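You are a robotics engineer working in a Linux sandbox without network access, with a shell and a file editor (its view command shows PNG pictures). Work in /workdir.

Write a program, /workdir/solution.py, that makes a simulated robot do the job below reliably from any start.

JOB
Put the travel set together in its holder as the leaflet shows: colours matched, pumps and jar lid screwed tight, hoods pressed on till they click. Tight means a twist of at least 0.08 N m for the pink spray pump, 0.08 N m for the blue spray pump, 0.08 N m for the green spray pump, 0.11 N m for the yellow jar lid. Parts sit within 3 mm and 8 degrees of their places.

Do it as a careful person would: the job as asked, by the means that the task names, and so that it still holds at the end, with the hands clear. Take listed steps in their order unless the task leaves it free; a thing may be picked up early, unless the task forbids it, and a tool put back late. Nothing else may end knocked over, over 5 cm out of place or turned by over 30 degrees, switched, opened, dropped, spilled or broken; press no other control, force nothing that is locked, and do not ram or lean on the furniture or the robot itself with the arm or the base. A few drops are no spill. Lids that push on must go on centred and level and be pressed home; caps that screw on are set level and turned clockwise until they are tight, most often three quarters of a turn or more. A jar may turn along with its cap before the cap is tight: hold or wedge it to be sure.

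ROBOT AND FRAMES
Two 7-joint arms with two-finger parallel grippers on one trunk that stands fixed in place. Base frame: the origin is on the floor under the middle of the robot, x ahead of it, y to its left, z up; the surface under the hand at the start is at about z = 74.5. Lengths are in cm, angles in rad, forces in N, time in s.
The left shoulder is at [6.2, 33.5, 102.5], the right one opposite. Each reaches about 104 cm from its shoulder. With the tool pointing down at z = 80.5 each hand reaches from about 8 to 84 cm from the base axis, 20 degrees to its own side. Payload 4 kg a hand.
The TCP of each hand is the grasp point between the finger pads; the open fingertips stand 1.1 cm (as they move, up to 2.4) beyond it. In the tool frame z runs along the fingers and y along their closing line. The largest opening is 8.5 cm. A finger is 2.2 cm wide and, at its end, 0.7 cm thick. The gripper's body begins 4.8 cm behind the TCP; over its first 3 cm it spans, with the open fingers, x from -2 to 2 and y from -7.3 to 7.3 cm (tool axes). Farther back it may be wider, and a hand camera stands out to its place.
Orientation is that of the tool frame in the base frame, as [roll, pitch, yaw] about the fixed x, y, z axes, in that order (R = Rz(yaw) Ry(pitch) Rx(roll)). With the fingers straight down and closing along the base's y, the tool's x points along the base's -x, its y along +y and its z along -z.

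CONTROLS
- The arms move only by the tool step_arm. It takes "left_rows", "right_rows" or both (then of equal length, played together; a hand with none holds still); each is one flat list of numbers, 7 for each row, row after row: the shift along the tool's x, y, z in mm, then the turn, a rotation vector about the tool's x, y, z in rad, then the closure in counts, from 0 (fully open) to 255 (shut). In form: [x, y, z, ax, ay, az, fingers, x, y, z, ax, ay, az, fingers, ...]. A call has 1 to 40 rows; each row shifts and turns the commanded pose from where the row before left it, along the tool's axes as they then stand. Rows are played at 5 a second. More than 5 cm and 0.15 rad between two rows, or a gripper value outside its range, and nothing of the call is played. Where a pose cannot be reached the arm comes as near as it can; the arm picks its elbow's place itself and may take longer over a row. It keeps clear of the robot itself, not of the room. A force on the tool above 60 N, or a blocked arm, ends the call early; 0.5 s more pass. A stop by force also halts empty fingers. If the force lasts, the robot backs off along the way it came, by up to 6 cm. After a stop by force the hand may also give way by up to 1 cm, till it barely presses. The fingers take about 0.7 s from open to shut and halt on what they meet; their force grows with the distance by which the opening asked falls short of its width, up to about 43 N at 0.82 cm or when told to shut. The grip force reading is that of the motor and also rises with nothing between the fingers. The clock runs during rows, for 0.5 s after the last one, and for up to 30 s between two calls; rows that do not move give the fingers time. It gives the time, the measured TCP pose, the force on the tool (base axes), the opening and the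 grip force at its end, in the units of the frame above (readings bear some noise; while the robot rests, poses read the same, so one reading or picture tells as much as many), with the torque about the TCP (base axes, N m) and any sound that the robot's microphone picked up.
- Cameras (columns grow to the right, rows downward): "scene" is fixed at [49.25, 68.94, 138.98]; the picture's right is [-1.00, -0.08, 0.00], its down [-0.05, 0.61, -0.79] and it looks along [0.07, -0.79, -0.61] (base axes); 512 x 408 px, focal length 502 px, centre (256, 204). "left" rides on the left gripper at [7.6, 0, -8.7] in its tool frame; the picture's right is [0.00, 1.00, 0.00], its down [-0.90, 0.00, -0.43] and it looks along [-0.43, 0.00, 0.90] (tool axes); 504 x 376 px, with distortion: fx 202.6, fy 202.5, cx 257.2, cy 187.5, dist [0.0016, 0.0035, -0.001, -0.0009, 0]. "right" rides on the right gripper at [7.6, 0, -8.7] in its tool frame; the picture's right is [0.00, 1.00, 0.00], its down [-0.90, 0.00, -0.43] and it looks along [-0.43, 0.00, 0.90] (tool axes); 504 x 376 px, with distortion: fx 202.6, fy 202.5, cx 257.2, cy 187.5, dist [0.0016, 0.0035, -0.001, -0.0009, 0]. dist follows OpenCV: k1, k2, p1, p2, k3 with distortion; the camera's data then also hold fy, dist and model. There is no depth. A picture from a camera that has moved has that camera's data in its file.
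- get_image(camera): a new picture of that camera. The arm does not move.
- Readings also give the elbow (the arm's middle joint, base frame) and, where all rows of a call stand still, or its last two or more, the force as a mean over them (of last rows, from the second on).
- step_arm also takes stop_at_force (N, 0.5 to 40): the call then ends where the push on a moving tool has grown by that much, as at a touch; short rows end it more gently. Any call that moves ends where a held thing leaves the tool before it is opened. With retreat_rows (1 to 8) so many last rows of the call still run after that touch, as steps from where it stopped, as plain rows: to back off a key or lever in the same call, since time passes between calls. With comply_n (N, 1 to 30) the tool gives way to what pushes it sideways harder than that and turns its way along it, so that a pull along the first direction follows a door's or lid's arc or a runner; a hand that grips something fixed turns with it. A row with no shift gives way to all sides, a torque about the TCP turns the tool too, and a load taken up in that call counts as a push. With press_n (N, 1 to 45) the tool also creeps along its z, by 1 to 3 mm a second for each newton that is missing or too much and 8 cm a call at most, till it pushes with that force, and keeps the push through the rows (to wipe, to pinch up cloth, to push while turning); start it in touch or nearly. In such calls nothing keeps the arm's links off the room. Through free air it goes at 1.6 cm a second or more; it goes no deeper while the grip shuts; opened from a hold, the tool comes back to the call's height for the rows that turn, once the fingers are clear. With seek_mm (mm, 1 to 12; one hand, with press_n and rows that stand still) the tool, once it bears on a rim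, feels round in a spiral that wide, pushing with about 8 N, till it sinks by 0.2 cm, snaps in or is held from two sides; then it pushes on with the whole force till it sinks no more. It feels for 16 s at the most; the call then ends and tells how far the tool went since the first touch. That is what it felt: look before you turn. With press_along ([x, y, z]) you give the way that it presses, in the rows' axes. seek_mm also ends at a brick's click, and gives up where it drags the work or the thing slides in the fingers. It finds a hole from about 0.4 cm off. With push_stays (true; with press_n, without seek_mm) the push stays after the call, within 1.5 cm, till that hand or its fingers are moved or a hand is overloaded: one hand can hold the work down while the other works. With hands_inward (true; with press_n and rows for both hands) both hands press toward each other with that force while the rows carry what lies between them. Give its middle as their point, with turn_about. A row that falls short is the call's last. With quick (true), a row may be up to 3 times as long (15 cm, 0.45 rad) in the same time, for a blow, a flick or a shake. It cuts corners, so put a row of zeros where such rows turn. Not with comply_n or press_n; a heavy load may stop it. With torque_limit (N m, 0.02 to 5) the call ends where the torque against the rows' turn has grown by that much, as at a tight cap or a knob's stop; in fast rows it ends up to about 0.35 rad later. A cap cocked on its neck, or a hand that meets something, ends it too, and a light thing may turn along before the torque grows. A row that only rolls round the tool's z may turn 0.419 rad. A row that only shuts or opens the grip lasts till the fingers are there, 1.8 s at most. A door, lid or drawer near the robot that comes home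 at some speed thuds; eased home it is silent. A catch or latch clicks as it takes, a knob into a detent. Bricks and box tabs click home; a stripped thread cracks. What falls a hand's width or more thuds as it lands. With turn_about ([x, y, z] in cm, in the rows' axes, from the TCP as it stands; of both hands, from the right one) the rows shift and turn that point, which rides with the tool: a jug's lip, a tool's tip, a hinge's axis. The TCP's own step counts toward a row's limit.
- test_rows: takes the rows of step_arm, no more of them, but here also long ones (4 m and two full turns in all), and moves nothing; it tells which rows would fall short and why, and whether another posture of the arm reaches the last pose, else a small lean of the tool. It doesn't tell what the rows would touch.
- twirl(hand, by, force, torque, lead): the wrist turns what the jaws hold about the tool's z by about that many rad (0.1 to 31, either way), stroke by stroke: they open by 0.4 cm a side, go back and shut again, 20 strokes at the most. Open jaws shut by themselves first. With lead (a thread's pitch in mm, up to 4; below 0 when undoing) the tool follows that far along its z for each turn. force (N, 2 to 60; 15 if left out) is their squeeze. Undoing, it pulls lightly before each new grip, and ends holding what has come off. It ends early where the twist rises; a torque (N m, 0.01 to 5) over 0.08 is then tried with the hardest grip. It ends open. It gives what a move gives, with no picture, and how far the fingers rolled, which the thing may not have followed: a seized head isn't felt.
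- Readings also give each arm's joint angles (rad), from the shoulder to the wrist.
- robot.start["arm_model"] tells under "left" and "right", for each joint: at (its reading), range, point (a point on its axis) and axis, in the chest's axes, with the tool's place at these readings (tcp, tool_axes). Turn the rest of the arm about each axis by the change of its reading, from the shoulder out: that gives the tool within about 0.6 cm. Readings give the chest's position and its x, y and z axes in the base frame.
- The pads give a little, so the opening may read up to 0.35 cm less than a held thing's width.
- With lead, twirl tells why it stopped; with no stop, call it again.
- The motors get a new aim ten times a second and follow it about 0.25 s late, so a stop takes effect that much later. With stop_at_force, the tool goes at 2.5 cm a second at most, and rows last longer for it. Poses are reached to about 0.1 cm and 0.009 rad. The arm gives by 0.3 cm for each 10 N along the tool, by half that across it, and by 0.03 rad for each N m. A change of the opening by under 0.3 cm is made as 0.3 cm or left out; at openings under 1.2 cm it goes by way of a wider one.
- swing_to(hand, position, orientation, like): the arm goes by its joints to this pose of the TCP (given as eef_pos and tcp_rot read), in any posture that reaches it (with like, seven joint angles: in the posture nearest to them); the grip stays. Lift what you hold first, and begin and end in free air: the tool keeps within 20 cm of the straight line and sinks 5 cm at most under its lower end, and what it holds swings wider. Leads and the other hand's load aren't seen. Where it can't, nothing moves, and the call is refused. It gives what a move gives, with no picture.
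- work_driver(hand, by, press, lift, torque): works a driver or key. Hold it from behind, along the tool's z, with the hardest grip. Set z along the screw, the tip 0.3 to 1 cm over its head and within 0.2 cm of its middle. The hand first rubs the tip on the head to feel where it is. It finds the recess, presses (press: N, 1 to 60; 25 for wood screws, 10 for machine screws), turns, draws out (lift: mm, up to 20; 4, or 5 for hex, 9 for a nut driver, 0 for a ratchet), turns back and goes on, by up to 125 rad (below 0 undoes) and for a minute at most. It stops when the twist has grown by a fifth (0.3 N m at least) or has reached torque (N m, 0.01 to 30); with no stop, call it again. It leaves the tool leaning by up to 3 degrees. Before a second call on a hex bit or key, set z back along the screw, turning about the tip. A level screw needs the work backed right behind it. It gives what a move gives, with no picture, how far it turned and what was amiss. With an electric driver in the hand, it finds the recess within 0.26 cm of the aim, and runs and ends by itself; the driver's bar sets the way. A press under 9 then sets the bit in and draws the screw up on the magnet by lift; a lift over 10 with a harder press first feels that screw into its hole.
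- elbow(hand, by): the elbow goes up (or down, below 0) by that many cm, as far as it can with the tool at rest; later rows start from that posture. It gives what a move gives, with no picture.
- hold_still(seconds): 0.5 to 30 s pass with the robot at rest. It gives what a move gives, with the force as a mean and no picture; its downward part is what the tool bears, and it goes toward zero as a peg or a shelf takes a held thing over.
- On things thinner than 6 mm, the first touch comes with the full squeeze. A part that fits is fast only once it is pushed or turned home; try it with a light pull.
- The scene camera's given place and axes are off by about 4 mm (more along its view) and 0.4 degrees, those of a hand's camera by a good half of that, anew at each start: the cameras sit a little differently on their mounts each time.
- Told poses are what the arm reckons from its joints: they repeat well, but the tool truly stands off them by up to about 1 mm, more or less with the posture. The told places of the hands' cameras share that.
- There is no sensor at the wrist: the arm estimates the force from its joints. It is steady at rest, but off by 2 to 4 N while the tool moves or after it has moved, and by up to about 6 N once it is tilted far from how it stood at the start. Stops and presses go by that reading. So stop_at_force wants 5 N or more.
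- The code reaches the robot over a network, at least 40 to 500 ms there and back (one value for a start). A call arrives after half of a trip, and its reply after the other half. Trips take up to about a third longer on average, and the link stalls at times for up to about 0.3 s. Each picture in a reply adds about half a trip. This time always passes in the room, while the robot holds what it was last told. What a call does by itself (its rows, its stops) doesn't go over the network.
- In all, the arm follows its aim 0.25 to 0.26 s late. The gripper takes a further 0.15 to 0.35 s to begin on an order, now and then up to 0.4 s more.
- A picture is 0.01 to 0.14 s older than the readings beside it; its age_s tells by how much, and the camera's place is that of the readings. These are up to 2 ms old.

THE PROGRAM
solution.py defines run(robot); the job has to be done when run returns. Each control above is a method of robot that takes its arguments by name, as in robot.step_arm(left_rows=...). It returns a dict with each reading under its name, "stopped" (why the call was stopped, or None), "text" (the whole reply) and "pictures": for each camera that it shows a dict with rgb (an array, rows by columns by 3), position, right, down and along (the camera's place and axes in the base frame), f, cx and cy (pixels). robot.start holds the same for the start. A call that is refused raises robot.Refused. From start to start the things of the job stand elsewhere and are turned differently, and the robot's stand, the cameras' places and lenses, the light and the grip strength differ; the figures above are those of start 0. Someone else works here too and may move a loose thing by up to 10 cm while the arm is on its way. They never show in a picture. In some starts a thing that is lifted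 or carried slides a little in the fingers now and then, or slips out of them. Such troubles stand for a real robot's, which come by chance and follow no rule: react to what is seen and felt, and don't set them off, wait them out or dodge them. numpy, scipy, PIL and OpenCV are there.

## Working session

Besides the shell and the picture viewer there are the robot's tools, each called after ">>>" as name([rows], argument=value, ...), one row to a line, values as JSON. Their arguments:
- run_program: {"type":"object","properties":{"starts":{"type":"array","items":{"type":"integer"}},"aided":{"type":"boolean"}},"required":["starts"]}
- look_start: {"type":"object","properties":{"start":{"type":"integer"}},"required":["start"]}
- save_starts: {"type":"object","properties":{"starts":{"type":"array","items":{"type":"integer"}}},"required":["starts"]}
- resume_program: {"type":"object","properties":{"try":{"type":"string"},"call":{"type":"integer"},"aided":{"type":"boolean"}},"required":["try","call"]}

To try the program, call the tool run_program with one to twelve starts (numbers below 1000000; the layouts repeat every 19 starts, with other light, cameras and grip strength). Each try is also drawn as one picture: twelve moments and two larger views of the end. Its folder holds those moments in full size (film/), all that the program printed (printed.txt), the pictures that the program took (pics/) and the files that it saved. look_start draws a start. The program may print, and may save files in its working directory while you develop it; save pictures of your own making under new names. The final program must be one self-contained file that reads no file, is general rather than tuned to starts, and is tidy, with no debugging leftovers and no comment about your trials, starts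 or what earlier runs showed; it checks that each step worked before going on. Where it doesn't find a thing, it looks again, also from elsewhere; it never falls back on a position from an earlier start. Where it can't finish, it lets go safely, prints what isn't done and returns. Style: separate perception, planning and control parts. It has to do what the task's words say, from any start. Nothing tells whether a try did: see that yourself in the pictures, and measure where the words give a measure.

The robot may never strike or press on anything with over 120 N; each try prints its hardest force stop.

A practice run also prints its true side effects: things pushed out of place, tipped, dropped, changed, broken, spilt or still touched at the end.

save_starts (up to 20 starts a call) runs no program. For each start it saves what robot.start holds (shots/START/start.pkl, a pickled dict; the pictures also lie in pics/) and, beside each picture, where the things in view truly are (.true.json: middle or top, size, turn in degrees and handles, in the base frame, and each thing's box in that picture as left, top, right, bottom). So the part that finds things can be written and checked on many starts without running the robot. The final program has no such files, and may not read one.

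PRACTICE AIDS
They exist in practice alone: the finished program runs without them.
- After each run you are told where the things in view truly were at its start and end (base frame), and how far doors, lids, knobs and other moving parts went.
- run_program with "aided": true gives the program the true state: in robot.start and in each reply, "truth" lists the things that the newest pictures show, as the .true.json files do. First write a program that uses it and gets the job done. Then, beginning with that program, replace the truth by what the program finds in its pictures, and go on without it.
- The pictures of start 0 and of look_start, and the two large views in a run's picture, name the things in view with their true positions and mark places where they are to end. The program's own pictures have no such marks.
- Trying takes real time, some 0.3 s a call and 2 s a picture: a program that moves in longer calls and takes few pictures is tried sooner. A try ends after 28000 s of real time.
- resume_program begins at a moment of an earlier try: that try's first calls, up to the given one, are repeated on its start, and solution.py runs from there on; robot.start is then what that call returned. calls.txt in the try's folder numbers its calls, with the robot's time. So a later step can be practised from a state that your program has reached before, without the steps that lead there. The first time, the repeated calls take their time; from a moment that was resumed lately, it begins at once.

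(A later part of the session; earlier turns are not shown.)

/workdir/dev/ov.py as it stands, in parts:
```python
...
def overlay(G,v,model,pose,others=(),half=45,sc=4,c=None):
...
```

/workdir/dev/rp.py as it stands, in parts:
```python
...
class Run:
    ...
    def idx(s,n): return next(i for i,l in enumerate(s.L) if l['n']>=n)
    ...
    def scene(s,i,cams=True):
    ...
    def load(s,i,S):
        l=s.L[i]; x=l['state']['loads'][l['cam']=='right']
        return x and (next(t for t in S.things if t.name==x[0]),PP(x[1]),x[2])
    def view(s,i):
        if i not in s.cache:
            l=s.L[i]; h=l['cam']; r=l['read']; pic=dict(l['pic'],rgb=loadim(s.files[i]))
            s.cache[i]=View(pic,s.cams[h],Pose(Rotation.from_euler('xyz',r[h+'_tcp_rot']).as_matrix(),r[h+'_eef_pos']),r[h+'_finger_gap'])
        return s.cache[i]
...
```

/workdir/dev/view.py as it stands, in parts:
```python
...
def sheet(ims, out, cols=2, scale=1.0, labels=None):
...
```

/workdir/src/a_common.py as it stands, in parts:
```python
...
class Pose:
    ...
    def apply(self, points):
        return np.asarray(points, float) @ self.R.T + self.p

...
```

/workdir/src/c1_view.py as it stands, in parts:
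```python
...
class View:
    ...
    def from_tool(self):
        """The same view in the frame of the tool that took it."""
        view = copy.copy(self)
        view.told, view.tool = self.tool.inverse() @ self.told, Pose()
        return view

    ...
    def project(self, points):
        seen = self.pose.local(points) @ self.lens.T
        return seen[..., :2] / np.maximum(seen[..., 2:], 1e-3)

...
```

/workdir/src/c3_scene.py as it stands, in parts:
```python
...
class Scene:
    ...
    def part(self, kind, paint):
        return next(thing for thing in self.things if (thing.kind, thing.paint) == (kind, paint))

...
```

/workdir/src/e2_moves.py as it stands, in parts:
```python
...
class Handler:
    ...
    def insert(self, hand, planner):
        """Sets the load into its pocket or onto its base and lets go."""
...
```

```bash
cd /workdir && for s in 0 1 4 5; do echo "#### $s"; grep -E "==|SLID|setback|SWING|cpu|plan" runs/018_start$s/trace.txt | sed 's/np.float64//g; s/array//g' | cut -c1-170; done
```

```text
#### 0
  84.9 #74 stock leaflet ['blue bottle'] [(([-0.2 , -0.09,  0.03]), ([-0.28, -0.15,  0.56])), (([-0.24,  0.22,  0.02]), ([0.04, 0.29, 0.3 ]))] cpu 46
  84.9 #74 == pink bottle 0.0
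 123.9 #83   plan ('left', (3.0), 'w3.2+1.9', 'tilt 0 yaw 41', '')
 174.3 #116 == blue bottle 0.0
 183.1 #125   plan ('left', (3.0), 'w3.2+1.9', 'tilt 0 yaw -3', '')
 230.2 #157 == green bottle 0.0
 239.9 #166   plan ('left', (3.0), 'w3.2+1.9', 'tilt 0 yaw -156', '')
 292.9 #199 == yellow jar 0.0
 302.0 #208   plan ('left', (5.1), 'w4.0+1.9', 'tilt 0 yaw -104', '')
 360.6 #243 == pink pump 0.0
 370.6 #252   plan ('right', (4.6), 'w2.5+1.9', 'tilt 0 yaw -19', 'RELAY')
 425.5 #283   plan ('left', (7.4), 'w2.5+1.9', 'tilt 30 yaw -1', '')
 605.6 #380 == blue pump 0.0
 622.6 #391   plan ('right', (8.5), 'w0.4+1.9', 'tilt 16 yaw -140', 'RELAY')
 638.0 #396   !! setback the blue pump is no longer where it was ['run', 'run', 'assemble', 'advance', 'bring', 'pick', 'sight']
 648.0 #405 == green pump 0.0
 659.2 #414   plan ('right', (4.5), 'w2.5+1.9', 'tilt 0 yaw 104', 'RELAY')
 714.3 #445   plan ('left', (7.4), 'w2.5+1.9', 'tilt 30 yaw -1', '')
 891.9 #535 == blue pump 0.6
 908.6 #546   plan ('right', (10.1), 'w2.5+0.7', 'tilt 15 yaw -121', 'RELAY')
 964.5 #577   plan ('left', (7.7), 'w2.5+1.9', 'tilt 30 yaw 179', '')
1136.4 #667 == pink hood 0.0
1154.2 #678   plan ('right', (3.3), 'w2.3+1.9', 'tilt 0 yaw 154', '')
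1177.2 #693     in hand ('SLID', ([-0.2 ,  0.18, -0.13]), (-5.1)) pred err [ 1  0 -1] tilt 1/1 fit err [1 0 0] tilt 5/1
1212.9 #723 == blue hood 0.0
1224.3 #732   plan ('right', (3.0), 'w2.3+1.9', 'tilt 0 yaw -138', '')
1283.0 #775 == green hood 0.0
1296.0 #784   plan ('right', (6.7), 'w2.3+1.9', 'tilt 30 yaw -79', '')
1318.2 #799     in hand ('SLID', ([-1.64,  0.08, -0.38]), (-12.0)) pred err [ 0  0 -1] tilt 0/0 fit err [0 0 1] tilt 12/0
1374.7 #841 == pink hood 0.6
1403.0 #863 == blue hood 0.6
1428.3 #883 == yellow lid 0.0
1444.7 #894   plan ('left', (5.4), 'w4.1+1.9', 'tilt 0 yaw 172', '')
1470.3 #909     in hand ('SLID', ([-0.47, -0.08, -0.23]), (4.8)) pred err [1 0 0] tilt 0/3 fit err [0 0 1] tilt 5/3
1654.1 #1021 cpu 142
#### 1
 105.6 #74 stock leaflet [] [(([ 0.16,  0.02, -0.13]), ([-0.13, -0.06,  0.13])), (([-0.45, -0.24, -0.03]), ([0.16, 0.01, 0.23]))] cpu 49
 105.6 #74 == pink bottle 0.0
 148.6 #83   plan ('left', (3.0), 'w3.2+1.9', 'tilt 0 yaw 59', '')
 204.9 #116 == blue bottle 0.0
 216.0 #125   plan ('left', (3.0), 'w3.2+1.9', 'tilt 0 yaw -96', '')
 274.6 #158 == green bottle 0.0
 286.3 #167   plan ('left', (3.0), 'w3.2+1.9', 'tilt 0 yaw 17', '')
 339.4 #200 == yellow jar 0.0
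 351.6 #209   plan ('left', (4.2), 'w4.0+1.9', 'tilt 0 yaw -69', '')
 407.7 #242 == pink pump 0.0
 422.5 #253   plan ('left', (9.9), 'w2.5+1.9', 'tilt 30 yaw -1', '')
 463.3 #272     in hand ('SLID', ([ 1.29,  0.22, -1.33]), (4.8)) pred err [ 1 -1  1] tilt 0/0 fit err [ 0 -1  0] tilt 5/0
 626.8 #351 == blue pump 0.0
 645.8 #362   plan ('right', (5.1), 'w2.5+1.9', 'tilt 15 yaw -43', 'RELAY')
 703.8 #393   plan ('left', (7.5), 'w2.5+1.9', 'tilt 30 yaw -1', '')
 732.2 #408     in hand ('SLID', ([ 1.32,  0.51, -1.68]), (5.6)) pred err [ 1 -1  1] tilt 0/0 fit err [0 1 1] tilt 6/0
 732.2 #408   !! setback the blue pump cannot be put there as it is held ['run', 'assemble', 'advance', 'bring', 'deliver', 'insert', 'bring_over']
 738.6 #411     in hand ('SLID', ([-1.65,  0.16,  1.83]), (-6.3)) pred err [0 0 2] tilt 90/84 fit err [-1  0  0] tilt 84/84
 738.6 #411   !! setback the blue pump cannot be put there as it is held ['_run_code', '<module>', 'run', 'run', 'assemble', 'empty_hands', 'set_down', 'bring_over']
 767.1 #428 == blue pump 0.6
 778.8 #437   plan ('left', (7.8), 'w2.5+1.9', 'tilt 45 yaw 178', '')
 994.8 #547 == green pump 0.6
1011.6 #559   plan ('right', (5.9), 'w2.5+1.9', 'tilt 15 yaw 33', 'RELAY')
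1074.8 #591   plan ('left', (7.7), 'w2.5+1.9', 'tilt 30 yaw -1', '')
1293.7 #699 == pink hood 0.0
1311.7 #711   plan ('right', (5.5), 'w2.3+1.9', 'tilt 15 yaw -91', '')
1386.8 #757 == blue hood 0.0
1401.2 #766   plan ('right', (3.0), 'w2.3+1.9', 'tilt 0 yaw -75', '')
1472.3 #810 == green hood 0.0
1485.0 #819   plan ('right', (3.0), 'w2.3+1.9', 'tilt 0 yaw 17', '')
1552.6 #865 == yellow lid 0.0
1575.8 #877   plan ('left', (4.9), 'w4.1+1.9', 'tilt 0 yaw -40', '')
1786.6 #990 cpu 127
#### 4
 115.9 #74 stock leaflet [] [(([0.02, 0.09, 0.04]), ([ 0.28, -0.15, -0.2 ])), (([0.03, 0.1 , 0.01]), ([-0.08, -0.13,  0.38]))] cpu 49
 115.9 #74 == pink bottle 0.0
 156.9 #83   plan ('left', (3.0), 'w3.2+1.9', 'tilt 0 yaw 114', '')
 212.0 #116 == blue bottle 0.0
 224.1 #125   plan ('left', (3.0), 'w3.2+1.9', 'tilt 0 yaw 36', '')
 280.6 #158 == green bottle 0.0
 292.7 #167   plan ('left', (4.8), 'w3.2+1.9', 'tilt 15 yaw -23', 'RELAY')
 306.6 #172   !! setback the green bottle is no longer where it was ['run', 'run', 'assemble', 'advance', 'bring', 'pick', 'sight']
 310.4 #175     SWING [ 39.41  -1.04 107.5 ] tilt 0 yaw 37 [ 1.82 -0.5   1.36  1.78  0.45  1.74 -0.13]
 325.6 #184 == green bottle 0.6
 350.5 #202   plan ('left', (5.0), 'w3.2+1.9', 'tilt 0 yaw 6', 'RELAY')
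 411.2 #233   plan ('right', (11.4), 'w3.2+1.9', 'tilt 29 yaw -0', '')
 475.6 #266 == yellow jar 0.0
 495.8 #277   plan ('left', (4.2), 'w4.0+1.9', 'tilt 0 yaw -94', '')
 552.5 #310 == pink pump 0.0
 569.5 #321   plan ('right', (6.2), 'w2.5+1.9', 'tilt 13 yaw 1', '')
 774.8 #419 == blue pump 0.0
 790.1 #428   plan ('right', (9.3), 'w2.5+0.7', 'tilt 15 yaw 149', 'RELAY')
 847.5 #457   plan ('left', (8.2), 'w2.5+1.9', 'tilt 30 yaw 42', '')
1048.5 #549 == green pump 0.0
1068.8 #560   plan ('right', (7.4), 'w2.5+1.9', 'tilt 30 yaw -90', '')
1266.3 #654 == pink hood 0.0
1280.6 #663   plan ('right', (6.7), 'w2.3+1.9', 'tilt 30 yaw -108', '')
1361.8 #709 == blue hood 0.0
1375.7 #718   plan ('right', (3.0), 'w2.3+1.9', 'tilt 0 yaw 2', '')
1449.3 #762 == green hood 0.0
1464.5 #771   plan ('right', (3.1), 'w2.3+1.9', 'tilt 0 yaw -98', '')
1544.7 #817 == yellow lid 0.0
1564.5 #828   plan ('left', (6.2), 'w4.1+1.9', 'tilt 21 yaw -90', '')
1776.7 #941 cpu 133
#### 5
  74.0 #74 stock leaflet [] [(([-0.21, -0.22,  0.48]), ([-0.2 ,  0.27, -0.25])), (([-0.18,  0.29, -0.13]), ([-0.  ,  0.01, -0.16]))] cpu 47
  74.0 #74 == pink bottle 0.0
 111.5 #83   plan ('left', (3.0), 'w3.2+1.9', 'tilt 0 yaw -75', '')
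 154.2 #116 == blue bottle 0.0
 161.8 #125   plan ('left', (3.1), 'w3.2+1.9', 'tilt 0 yaw -33', '')
 204.9 #158 == green bottle 0.0
 213.1 #167   plan ('left', (3.0), 'w3.2+1.9', 'tilt 0 yaw -53', '')
 254.7 #199 == yellow jar 0.0
 262.9 #208   plan ('left', (4.2), 'w4.0+1.9', 'tilt 0 yaw 18', '')
 284.0 #223     in hand ('SLID', ([1.61, 0.26, 1.21]), (-1.3)) pred err [1 0 6] tilt 0/0 fit err [2 2 5] tilt 1/0
 314.9 #246 == pink pump 0.0
 327.4 #257   plan ('right', (5.4), 'w2.5+1.9', 'tilt 15 yaw 140', 'RELAY')
 370.5 #283   plan ('right', (10.5), 'w2.5+1.9', 'tilt 30 yaw -0', '')
 395.8 #298     in hand ('SLID', ([ 1.37,  1.01, -1.24]), (4.7)) pred err [0 0 0] tilt 0/1 fit err [-2  1  0] tilt 5/1
 395.8 #298   !! setback the pink pump cannot be put there as it is held ['run', 'assemble', 'advance', 'bring', 'deliver', 'insert', 'bring_over']
 422.9 #315 == blue pump 0.0
 433.3 #324   plan ('right', (8.3), 'w2.5+1.9', 'tilt 30 yaw -129', '')
 462.1 #339     in hand ('SLID', ([ 2.36,  0.72, -0.65]), (4.9)) pred err [1 0 2] tilt 0/0 fit err [-1  1  0] tilt 5/0
 462.1 #339   !! setback the blue pump cannot be put there as it is held ['run', 'assemble', 'advance', 'bring', 'deliver', 'insert', 'bring_over']
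 488.2 #356 == green pump 0.0
 497.0 #365   plan ('right', (6.5), 'w2.5+1.9', 'tilt 15 yaw 60', 'RELAY')
 546.2 #396   plan ('left', (8.4), 'w2.5+1.9', 'tilt 30 yaw -0', '')
 565.5 #408     in hand ('SLID', ([ 1.17,  0.23, -1.49]), (4.9)) pred err [ 1  1 -1] tilt 90/90 fit err [2 0 1] tilt 95/90
 565.5 #408   !! setback the green pump cannot be put there as it is held ['run', 'assemble', 'advance', 'bring', 'deliver', 'insert', 'bring_over']
 590.1 #425 == pink pump 0.6
 603.0 #436   plan ('left', (5.2), 'w2.5+1.9', 'tilt 15 yaw -1', 'RELAY')
 654.9 #469   plan ('right', (8.1), 'w2.5+1.9', 'tilt 30 yaw -1', '')
 679.9 #484     in hand ('SLID', ([ 1.75,  0.27, -1.16]), (5.1)) pred err [0 0 1] tilt 0/0 fit err [-2  1  0] tilt 5/0
 679.9 #484   !! setback the pink pump cannot be put there as it is held ['run', 'assemble', 'advance', 'bring', 'deliver', 'insert', 'bring_over']
 685.7 #487     in hand ('SLID', ([-1.84, -0.34,  1.12]), (-5.0)) pred err [0 0 1] tilt 90/85 fit err [-1  1 -1] tilt 85/85
 708.2 #504 == blue pump 0.6
 717.5 #513   plan ('right', (11.9), 'w2.5+0.7', 'tilt 30 yaw 42', '')
 888.3 #611 == green pump 0.6
 903.9 #622   plan ('left', (8.7), 'w2.5+1.9', 'tilt 30 yaw 1', '')
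 930.2 #637     in hand ('SLID', ([ 0.15,  0.63, -2.69]), (6.1)) pred err [2 1 0] tilt 0/0 fit err [-1  0  1] tilt 6/0
 930.2 #637   !! setback the green pump cannot be put there as it is held ['run', 'assemble', 'advance', 'bring', 'deliver', 'insert', 'bring_over']
 939.7 #641   !! setback the green pump slipped out of the fingers ['empty_hands', 'set_down', 'approach', 'touch', 'play', 'call', 'lose_load']
 946.2 #650 == green pump 1.2
 961.8 #661   plan ('right', (7.9), 'w2.5+1.9', 'tilt 30 yaw -137', '')
1128.8 #757 == pink pump 1.7999999999999998
1137.5 #766   plan ('right', (8.6), 'w2.5+1.9', 'tilt 30 yaw 0', '')
1163.0 #781     in hand ('SLID', ([ 1.4 ,  0.41, -1.38]), (5.1)) pred err [1 0 0] tilt 0/1 fit err [-1  1  0] tilt 5/1
1163.0 #781   !! setback the pink pump cannot be put there as it is held ['run', 'assemble', 'advance', 'bring', 'deliver', 'insert', 'bring_over']
1168.3 #784     in hand ('SLID', ([-1.59, -0.05,  1.51]), (-5.5)) pred err [-1 -1  2] tilt 90/85 fit err [-2 -1  0] tilt 85/85
1189.7 #801 == pink pump 2.4
1198.5 #810   plan ('right', (9.2), 'w2.5+1.9', 'tilt 30 yaw -0', '')
1367.7 #908 == pink hood 0.0
1377.9 #917   plan ('right', (3.0), 'w2.3+1.9', 'tilt 0 yaw 41', '')
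1435.7 #963 == blue hood 0.0
1445.6 #972   plan ('right', (3.1), 'w2.3+1.9', 'tilt 0 yaw 149', '')
1502.8 #1018 == green hood 0.0
1512.6 #1027   plan ('right', (3.0), 'w2.3+1.9', 'tilt 0 yaw -5', '')
1534.1 #1042     in hand ('SLID', ([-0.61, -0.06, -0.42]), (-4.8)) pred err [-1  0  0] tilt 0/1 fit err [-1  0  0] tilt 5/1
1571.8 #1077 == yellow lid 0.0
1587.5 #1088   plan ('left', (4.9), 'w4.1+1.9', 'tilt 0 yaw -20', '')
1774.5 #1212 cpu 162
```

```bash
cd /workdir && cat dev/ov.py && cat > /tmp/a.py <<'E'
import sys; sys.path.insert(0,'/workdir/dev')
from rp import *
ims=[]
for name,n in (('018_start3',297),('018_start2',434),('018_start5',339),('018_start5',637)):
    R=Run(name); i=R.idx(n); S=R.scene(i); part,held,w=R.load(i,S); v=R.view(i).from_tool()
    c=v.project(held.apply(part.model.anchor)).astype(int)
    im=cv2.resize(v.rgb[max(c[1]-70,0):c[1]+60,c[0]-65:c[0]+65],None,fx=3.6,fy=3.6,interpolation=cv2.INTER_CUBIC)
    ims.append(im)
    ims.append(overlay(G,v,part.model,held,[],65,3.6))
sheet(ims,'/workdir/tmp/a.png',4)
E
python /tmp/a.py
```

```text
import sys; sys.path.insert(0,'/workdir/dev')
import glob
def build(*names):
    g={}
    for f in sorted(glob.glob('/workdir/src/*.py')):
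        if not names or f.split('/')[-1][0] in names: exec(compile(open(f).read(),f,'exec'),g)
    return g
import numpy as np, cv2
PAL=np.array([[0,0,60],[200,200,200],[0,0,0],[60,60,60],[255,60,160],[0,80,255],[0,220,0],[255,255,0],[150,100,40],[0,170,170]],np.uint8)
def mkviews(G,L,cams=None):
    cams=cams or {h:G['Camera']() for h in('left','right')}
    V=[]
    for l in L:
        h=l['cam']; r=l['read']
        if h=='scene': continue
        v=G['View'](l['pic'],cams[h],G['Pose'](G['Rotation'].from_euler('xyz',r[h+'_tcp_rot']).as_matrix(),r[h+'_eef_pos']),r[h+'_finger_gap'])
        v.tag=l['tag']; v.hand=h; V.append(v)
    return V,cams
def overlay(G,v,model,pose,others=(),half=45,sc=4,c=None):
    o=G['Outline'](model,pose,v,list(others),2.5)
    c=v.project(pose.apply(model.shape.middle) if c is None else c); x0,y0=np.clip(np.round(c).astype(int),0,[503,375])-half
    im=np.pad(v.rgb,((half+1,half+1),(half+1,half+1),(0,0)))[y0+half+1:y0+3*half+1,x0+half+1:x0+3*half+1]
    im=cv2.resize(im,None,fx=sc,fy=sc,interpolation=cv2.INTER_CUBIC)
    im=np.clip(im*(140/max(60,np.percentile(im,75))),0,255).astype(np.uint8)
    for p,s,k in zip(o.pixels,o.support(),o.paints):
        q=((p-[x0,y0]+0.5)*sc-0.5)*16
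        cv2.circle(im,(int(q[0]),int(q[1])),10,(255,0,0) if s<0.4 else ((0,255,255) if k==1 else (255,255,255)),-1,cv2.LINE_AA,4)
    return im
def tpose(G,t): return G['Pose'](G['rot'](G['Z']*np.radians(t['yaw'])),np.r_[t['centre'][:2],t['foot_top_z'][0]])
```

View /workdir/tmp/a.png

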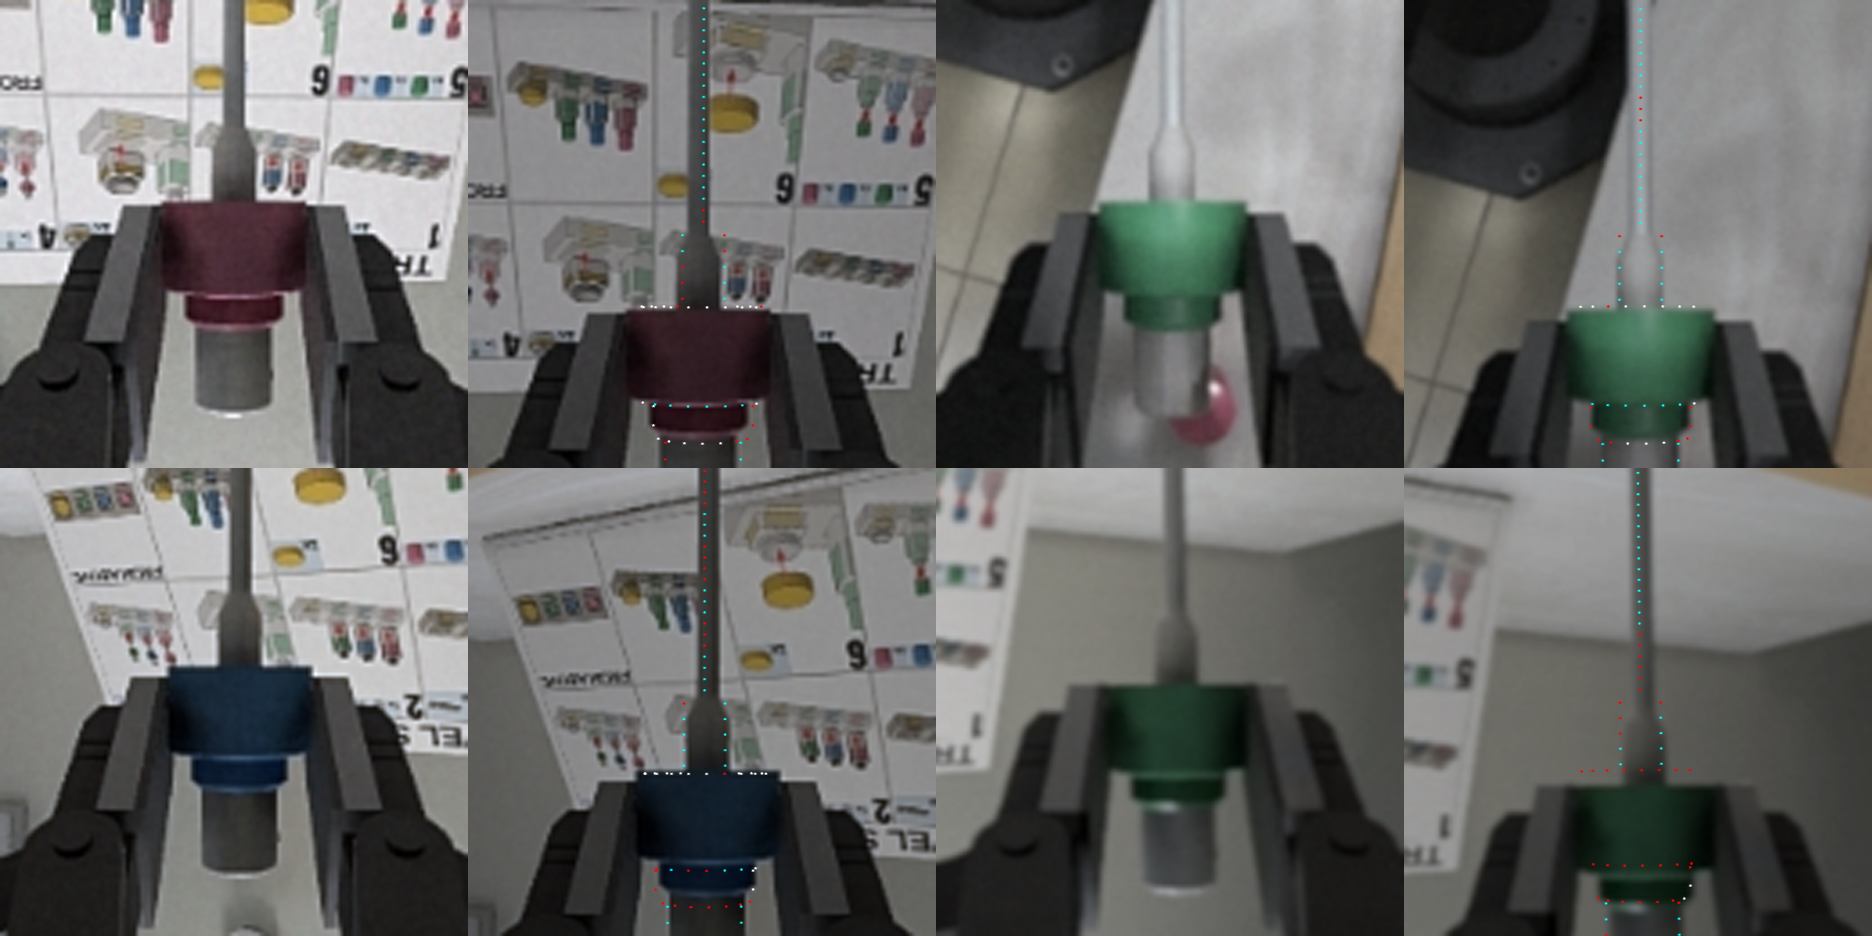

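```bash
cd /workdir && c() { sed 's/np.float64//g; s/array//g' | cut -c1-190; }; awk '$2>="#"{n=substr($2,2)+0} n>=380&&n<=405' runs/018_start0/trace.txt | c; echo; awk '{n=substr($2,2)+0} n>=667' runs/018_start0/trace.txt | grep -v drift | c; echo; awk '{n=substr($2,2)+0} n>=158&&n<=202' runs/018_start4/trace.txt | c
```

```text
 605.6 #380     seated? pink pump px 1276 share 0.90 [-0.15  0.74 -3.82] tilt 0.8
 605.6 #380   set err [0 0 0] tilt 0/0 pink pump seated fast err [-1 -1 -1] tilt 0/0
 605.6 #380 == blue pump 0.0
 622.6 #391   located [ 54.92 -37.45  76.67] [ 0.77  0.64 -0.03] err [ 0 -1  1] tilt 92/90
 622.6 #391   plan ('right', (8.5), 'w0.4+1.9', 'tilt 16 yaw -140', 'RELAY')
 633.4 #394     drift blue pump (([-0.15, -0.12, -0.08]), ([ 0. , -0. ,  0.1])) err [ 0 -1  1] tilt 92/90
 638.0 #396     drift blue pump None 
 638.0 #396   !! setback the blue pump is no longer where it was ['run', 'run', 'assemble', 'advance', 'bring', 'pick', 'sight']
 648.0 #405   set err [0 0 0] tilt 0/0 green pump LOOSE UNFAST err [ 0 -1  0] tilt 90/90
 648.0 #405 == green pump 0.0

1136.4 #667     seated? blue pump px 1321 share 0.92 [-0.11  0.47 -4.13] tilt 1.3
1136.4 #667   set err [0 0 0] tilt 0/0 blue pump seated fast err [ 0 -1  0] tilt 0/0
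1136.4 #667 == pink hood 0.0
1154.2 #678   located [ 54.09 -29.24  76.59] [ 0. -0.  1.] err [0 0 0] tilt 0/0
1154.2 #678   plan ('right', (3.3), 'w2.3+1.9', 'tilt 0 yaw 154', '')
1172.8 #690     in hand None pred err [0 0 0] tilt 0/0 fit 
1177.2 #693     in hand ('SLID', ([-0.2 ,  0.18, -0.13]), (-5.1)) pred err [ 1  0 -1] tilt 1/1 fit err [1 0 0] tilt 5/1
1179.3 #696     in hand None pred err [0 0 0] tilt 0/5 fit 
1181.2 #698     in hand None pred err [1 0 0] tilt 0/5 fit 
1181.2 #698     feel tilt 5 yaw 45
1190.3 #703     touch True left [ 0.02 -0.02  0.71] F [1.1, 2.4, 3.6]
1201.8 #713     touch False left [ 0.04 -0.    0.37] F [-0.6, -0.5, 6.2]
1212.9 #723     seated? pink hood px 1813 share 0.99 [-0.03  0.55 -0.54] tilt 1.2
1212.9 #723   set err [0 0 0] tilt 0/0 pink hood seated UNFAST err [ 0 -1 -1] tilt 0/0
1212.9 #723 == blue hood 0.0
1224.3 #732   located [ 50.08 -46.41  76.59] [0. 0. 1.] err [ 0 -1  0] tilt 0/0
1224.3 #732   plan ('right', (3.0), 'w2.3+1.9', 'tilt 0 yaw -138', '')
1243.3 #744     in hand None pred err [ 0 -1 -1] tilt 0/0 fit 
1247.7 #747     in hand None pred err [ 0 -1  0] tilt 0/0 fit 
1250.2 #749     in hand None pred err [ 0 -1 -1] tilt 0/0 fit 
1250.2 #749     feel tilt 0 yaw -112
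1260.0 #754     touch True left [-0.    0.06  0.62] F [2.1, 0.6, 2.0]
1273.1 #765     touch False left [0.02 0.02 0.4 ] F [1.6, 0.8, 6.2]
1283.0 #775     seated? blue hood px 1820 share 0.99 [ 0.92 -0.73 -0.33] tilt 1.6
1283.0 #775   set err [0 0 0] tilt 0/0 blue hood seated UNFAST err [ 0 -1  0] tilt 0/0
1283.0 #775 == green hood 0.0
1296.0 #784   located [ 46.65 -27.27  75.67] [-0.19  0.98 -0.  ] err [ 1 -2  0] tilt 90/90
1296.0 #784   plan ('right', (6.7), 'w2.3+1.9', 'tilt 30 yaw -79', '')
1314.2 #796     in hand None pred err [0 0 0] tilt 90/90 fit 
1318.2 #799     in hand ('SLID', ([-1.64,  0.08, -0.38]), (-12.0)) pred err [ 0  0 -1] tilt 0/0 fit err [0 0 1] tilt 12/0
1320.2 #802     in hand None pred err [0 1 1] tilt 0/12 fit 
1322.2 #804     in hand None pred err [0 0 1] tilt 0/12 fit 
1322.2 #804     feel tilt 48 yaw -103
1332.7 #810     touch True left [0.07 0.09 1.1 ] F [0.4, 2.5, 3.4]
1335.8 #812     touch True left [-0.06 -0.02  1.21] F [0.9, 2.4, 0.9]
1339.0 #814     touch True left [-0.03 -0.02  1.27] F [1.2, 1.4, -0.1]
1344.2 #817     touch True left [0.08 0.06 0.94] F [1.5, 0.9, 3.0]
1358.6 #828     touch True left [-0.    0.01  0.42] F [0.9, 0.0, 2.6]
1360.5 #829     press 15.0 z 88.79
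1360.5 #830     step_arm {'heard': 'snap'}
1362.4 #830     press 25.0 z 88.70
1374.7 #841     seated? green hood px 1799 share 1.00 [ 0.39 -0.96 -2.  ] tilt 1.3
1374.7 #841   set err [0 0 0] tilt 0/0 green hood seated fast err [ 0 -1  0] tilt 0/0
1374.7 #841 == pink hood 0.6
1388.6 #850     touch True left [ 0.06 -0.01  0.5 ] F [1.6, 1.5, 2.5]
1390.5 #851     press 15.0 z 88.75
1390.5 #852     step_arm {'heard': 'snap'}
1392.3 #852     press 25.0 z 88.69
1403.0 #863     seated? pink hood px 1810 share 0.99 [ 0.43  0.09 -1.69] tilt 0.4
1403.0 #863   set err [0 0 0] tilt 0/0 pink hood seated fast err [ 1 -1  0] tilt 0/0
1403.0 #863 == blue hood 0.6
1416.8 #872     touch True left [0.01 0.06 0.5 ] F [1.4, 0.8, 1.6]
1416.8 #873     step_arm {'heard': 'snap'}
1418.7 #873     press 15.0 z 88.72
1428.3 #883     seated? blue hood px 1805 share 1.00 [-0.63 -0.4  -1.68] tilt 1.9
1428.3 #883   set err [1 0 0] tilt 0/0 blue hood seated fast err [-1 -1  0] tilt 0/0
1428.3 #883 == yellow lid 0.0
1444.7 #894   located [48.41 19.85 75.56] [-0.25  0.04  0.97] err [ 0 -1  0] tilt 15/12
1444.7 #894   plan ('left', (5.4), 'w4.1+1.9', 'tilt 0 yaw 172', '')
1462.9 #906     in hand None pred err [0 0 1] tilt 15/12 fit 
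1470.3 #909     in hand ('SLID', ([-0.47, -0.08, -0.23]), (4.8)) pred err [1 0 0] tilt 0/3 fit err [0 0 1] tilt 5/3
1472.3 #912     in hand None pred err [0 0 1] tilt 0/2 fit 
1477.0 #914     in hand None pred err [ 0 -1  0] tilt 0/3 fit 
1477.0 #914     feel tilt 10 yaw 43
1484.9 #919     touch True left [-0.03 -0.02  0.73] F [1.0, 1.9, 0.4]
1514.6 #934     twist 70 False z 81.19 gap 4.17 T 0.0
1528.8 #942     twist 70 False z 81.20 gap 4.17 T -0.02
1542.6 #950     twist 70 False z 81.22 gap 4.17 T 0.02
1556.6 #958     twist 70 False z 81.14 gap 4.2 T -0.06
1567.9 #964     twist 32 True z 81.27 gap 4.17 T 0.22
1580.8 #972     twist 70 False z 81.21 gap 4.17 T 0.11
1595.8 #980     twist 70 False z 81.17 gap 4.17 T 0.04
1610.0 #988     twist 70 False z 81.21 gap 4.2 T -0.04
1622.6 #996     twist 18 True z 81.37 gap 4.12 T -0.06
1633.2 #1004     twist 7 True z 81.21 gap 4.2 T 0.06
1648.7 #1019     seated? yellow lid px 2568 share 0.95 [ 0.03 -0.24 -5.  ] tilt 0.8
1648.7 #1019   set err [-1  0  0] tilt 0/0 yellow lid seated fast err [ 0 -1  0] tilt 0/0
1654.1 #1021 cpu 142

 280.6 #158     seated? blue bottle px 658 share 0.93 [-0.67  0.11 -0.06] tilt 0.3
 280.6 #158   set err [-1  1  0] tilt 0/0 blue bottle seated fast err [-1  0  0] tilt 0/0
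 280.6 #158 == green bottle 0.0
 292.7 #167   located [30.44 38.71 76.11] [-0.92  0.4   0.  ] err [-1  0  0] tilt 90/90
 292.7 #167   plan ('left', (4.8), 'w3.2+1.9', 'tilt 15 yaw -23', 'RELAY')
 300.9 #170     drift green bottle (([ 0.17,  0.18, -0.14]), ([-0., -0.,  0.])) err [-1  0  0] tilt 90/90
 306.6 #172     drift green bottle None 
 306.6 #172   !! setback the green bottle is no longer where it was ['run', 'run', 'assemble', 'advance', 'bring', 'pick', 'sight']
 306.6 #173     test_rows {'left hand would fall short': 'row 5 (row 5: joint 1 at its end (1 is at the shoulder); short by 5.1 cm and 0.14 rad; another posture of the '}
 306.6 #174     test_rows {'left hand would fall short': 'row 16, 17, 18 (row 16: joint 1, 7 at its end (1 is at the shoulder); short by 1.5 cm and 0.192 rad; another p'}
 310.4 #175     SWING [ 39.41  -1.04 107.5 ] tilt 0 yaw 37 [ 1.82 -0.5   1.36  1.78  0.45  1.74 -0.13]
 325.6 #184   set err [-1  1  0] tilt 0/0 green bottle LOOSE UNFAST 
 325.6 #184 == green bottle 0.6
 350.5 #202   located [38.15 42.62 76.11] [-0.99 -0.1   0.  ] err [0 1 0] tilt 90/90
 350.5 #202   plan ('left', (5.0), 'w3.2+1.9', 'tilt 0 yaw 6', 'RELAY')
```

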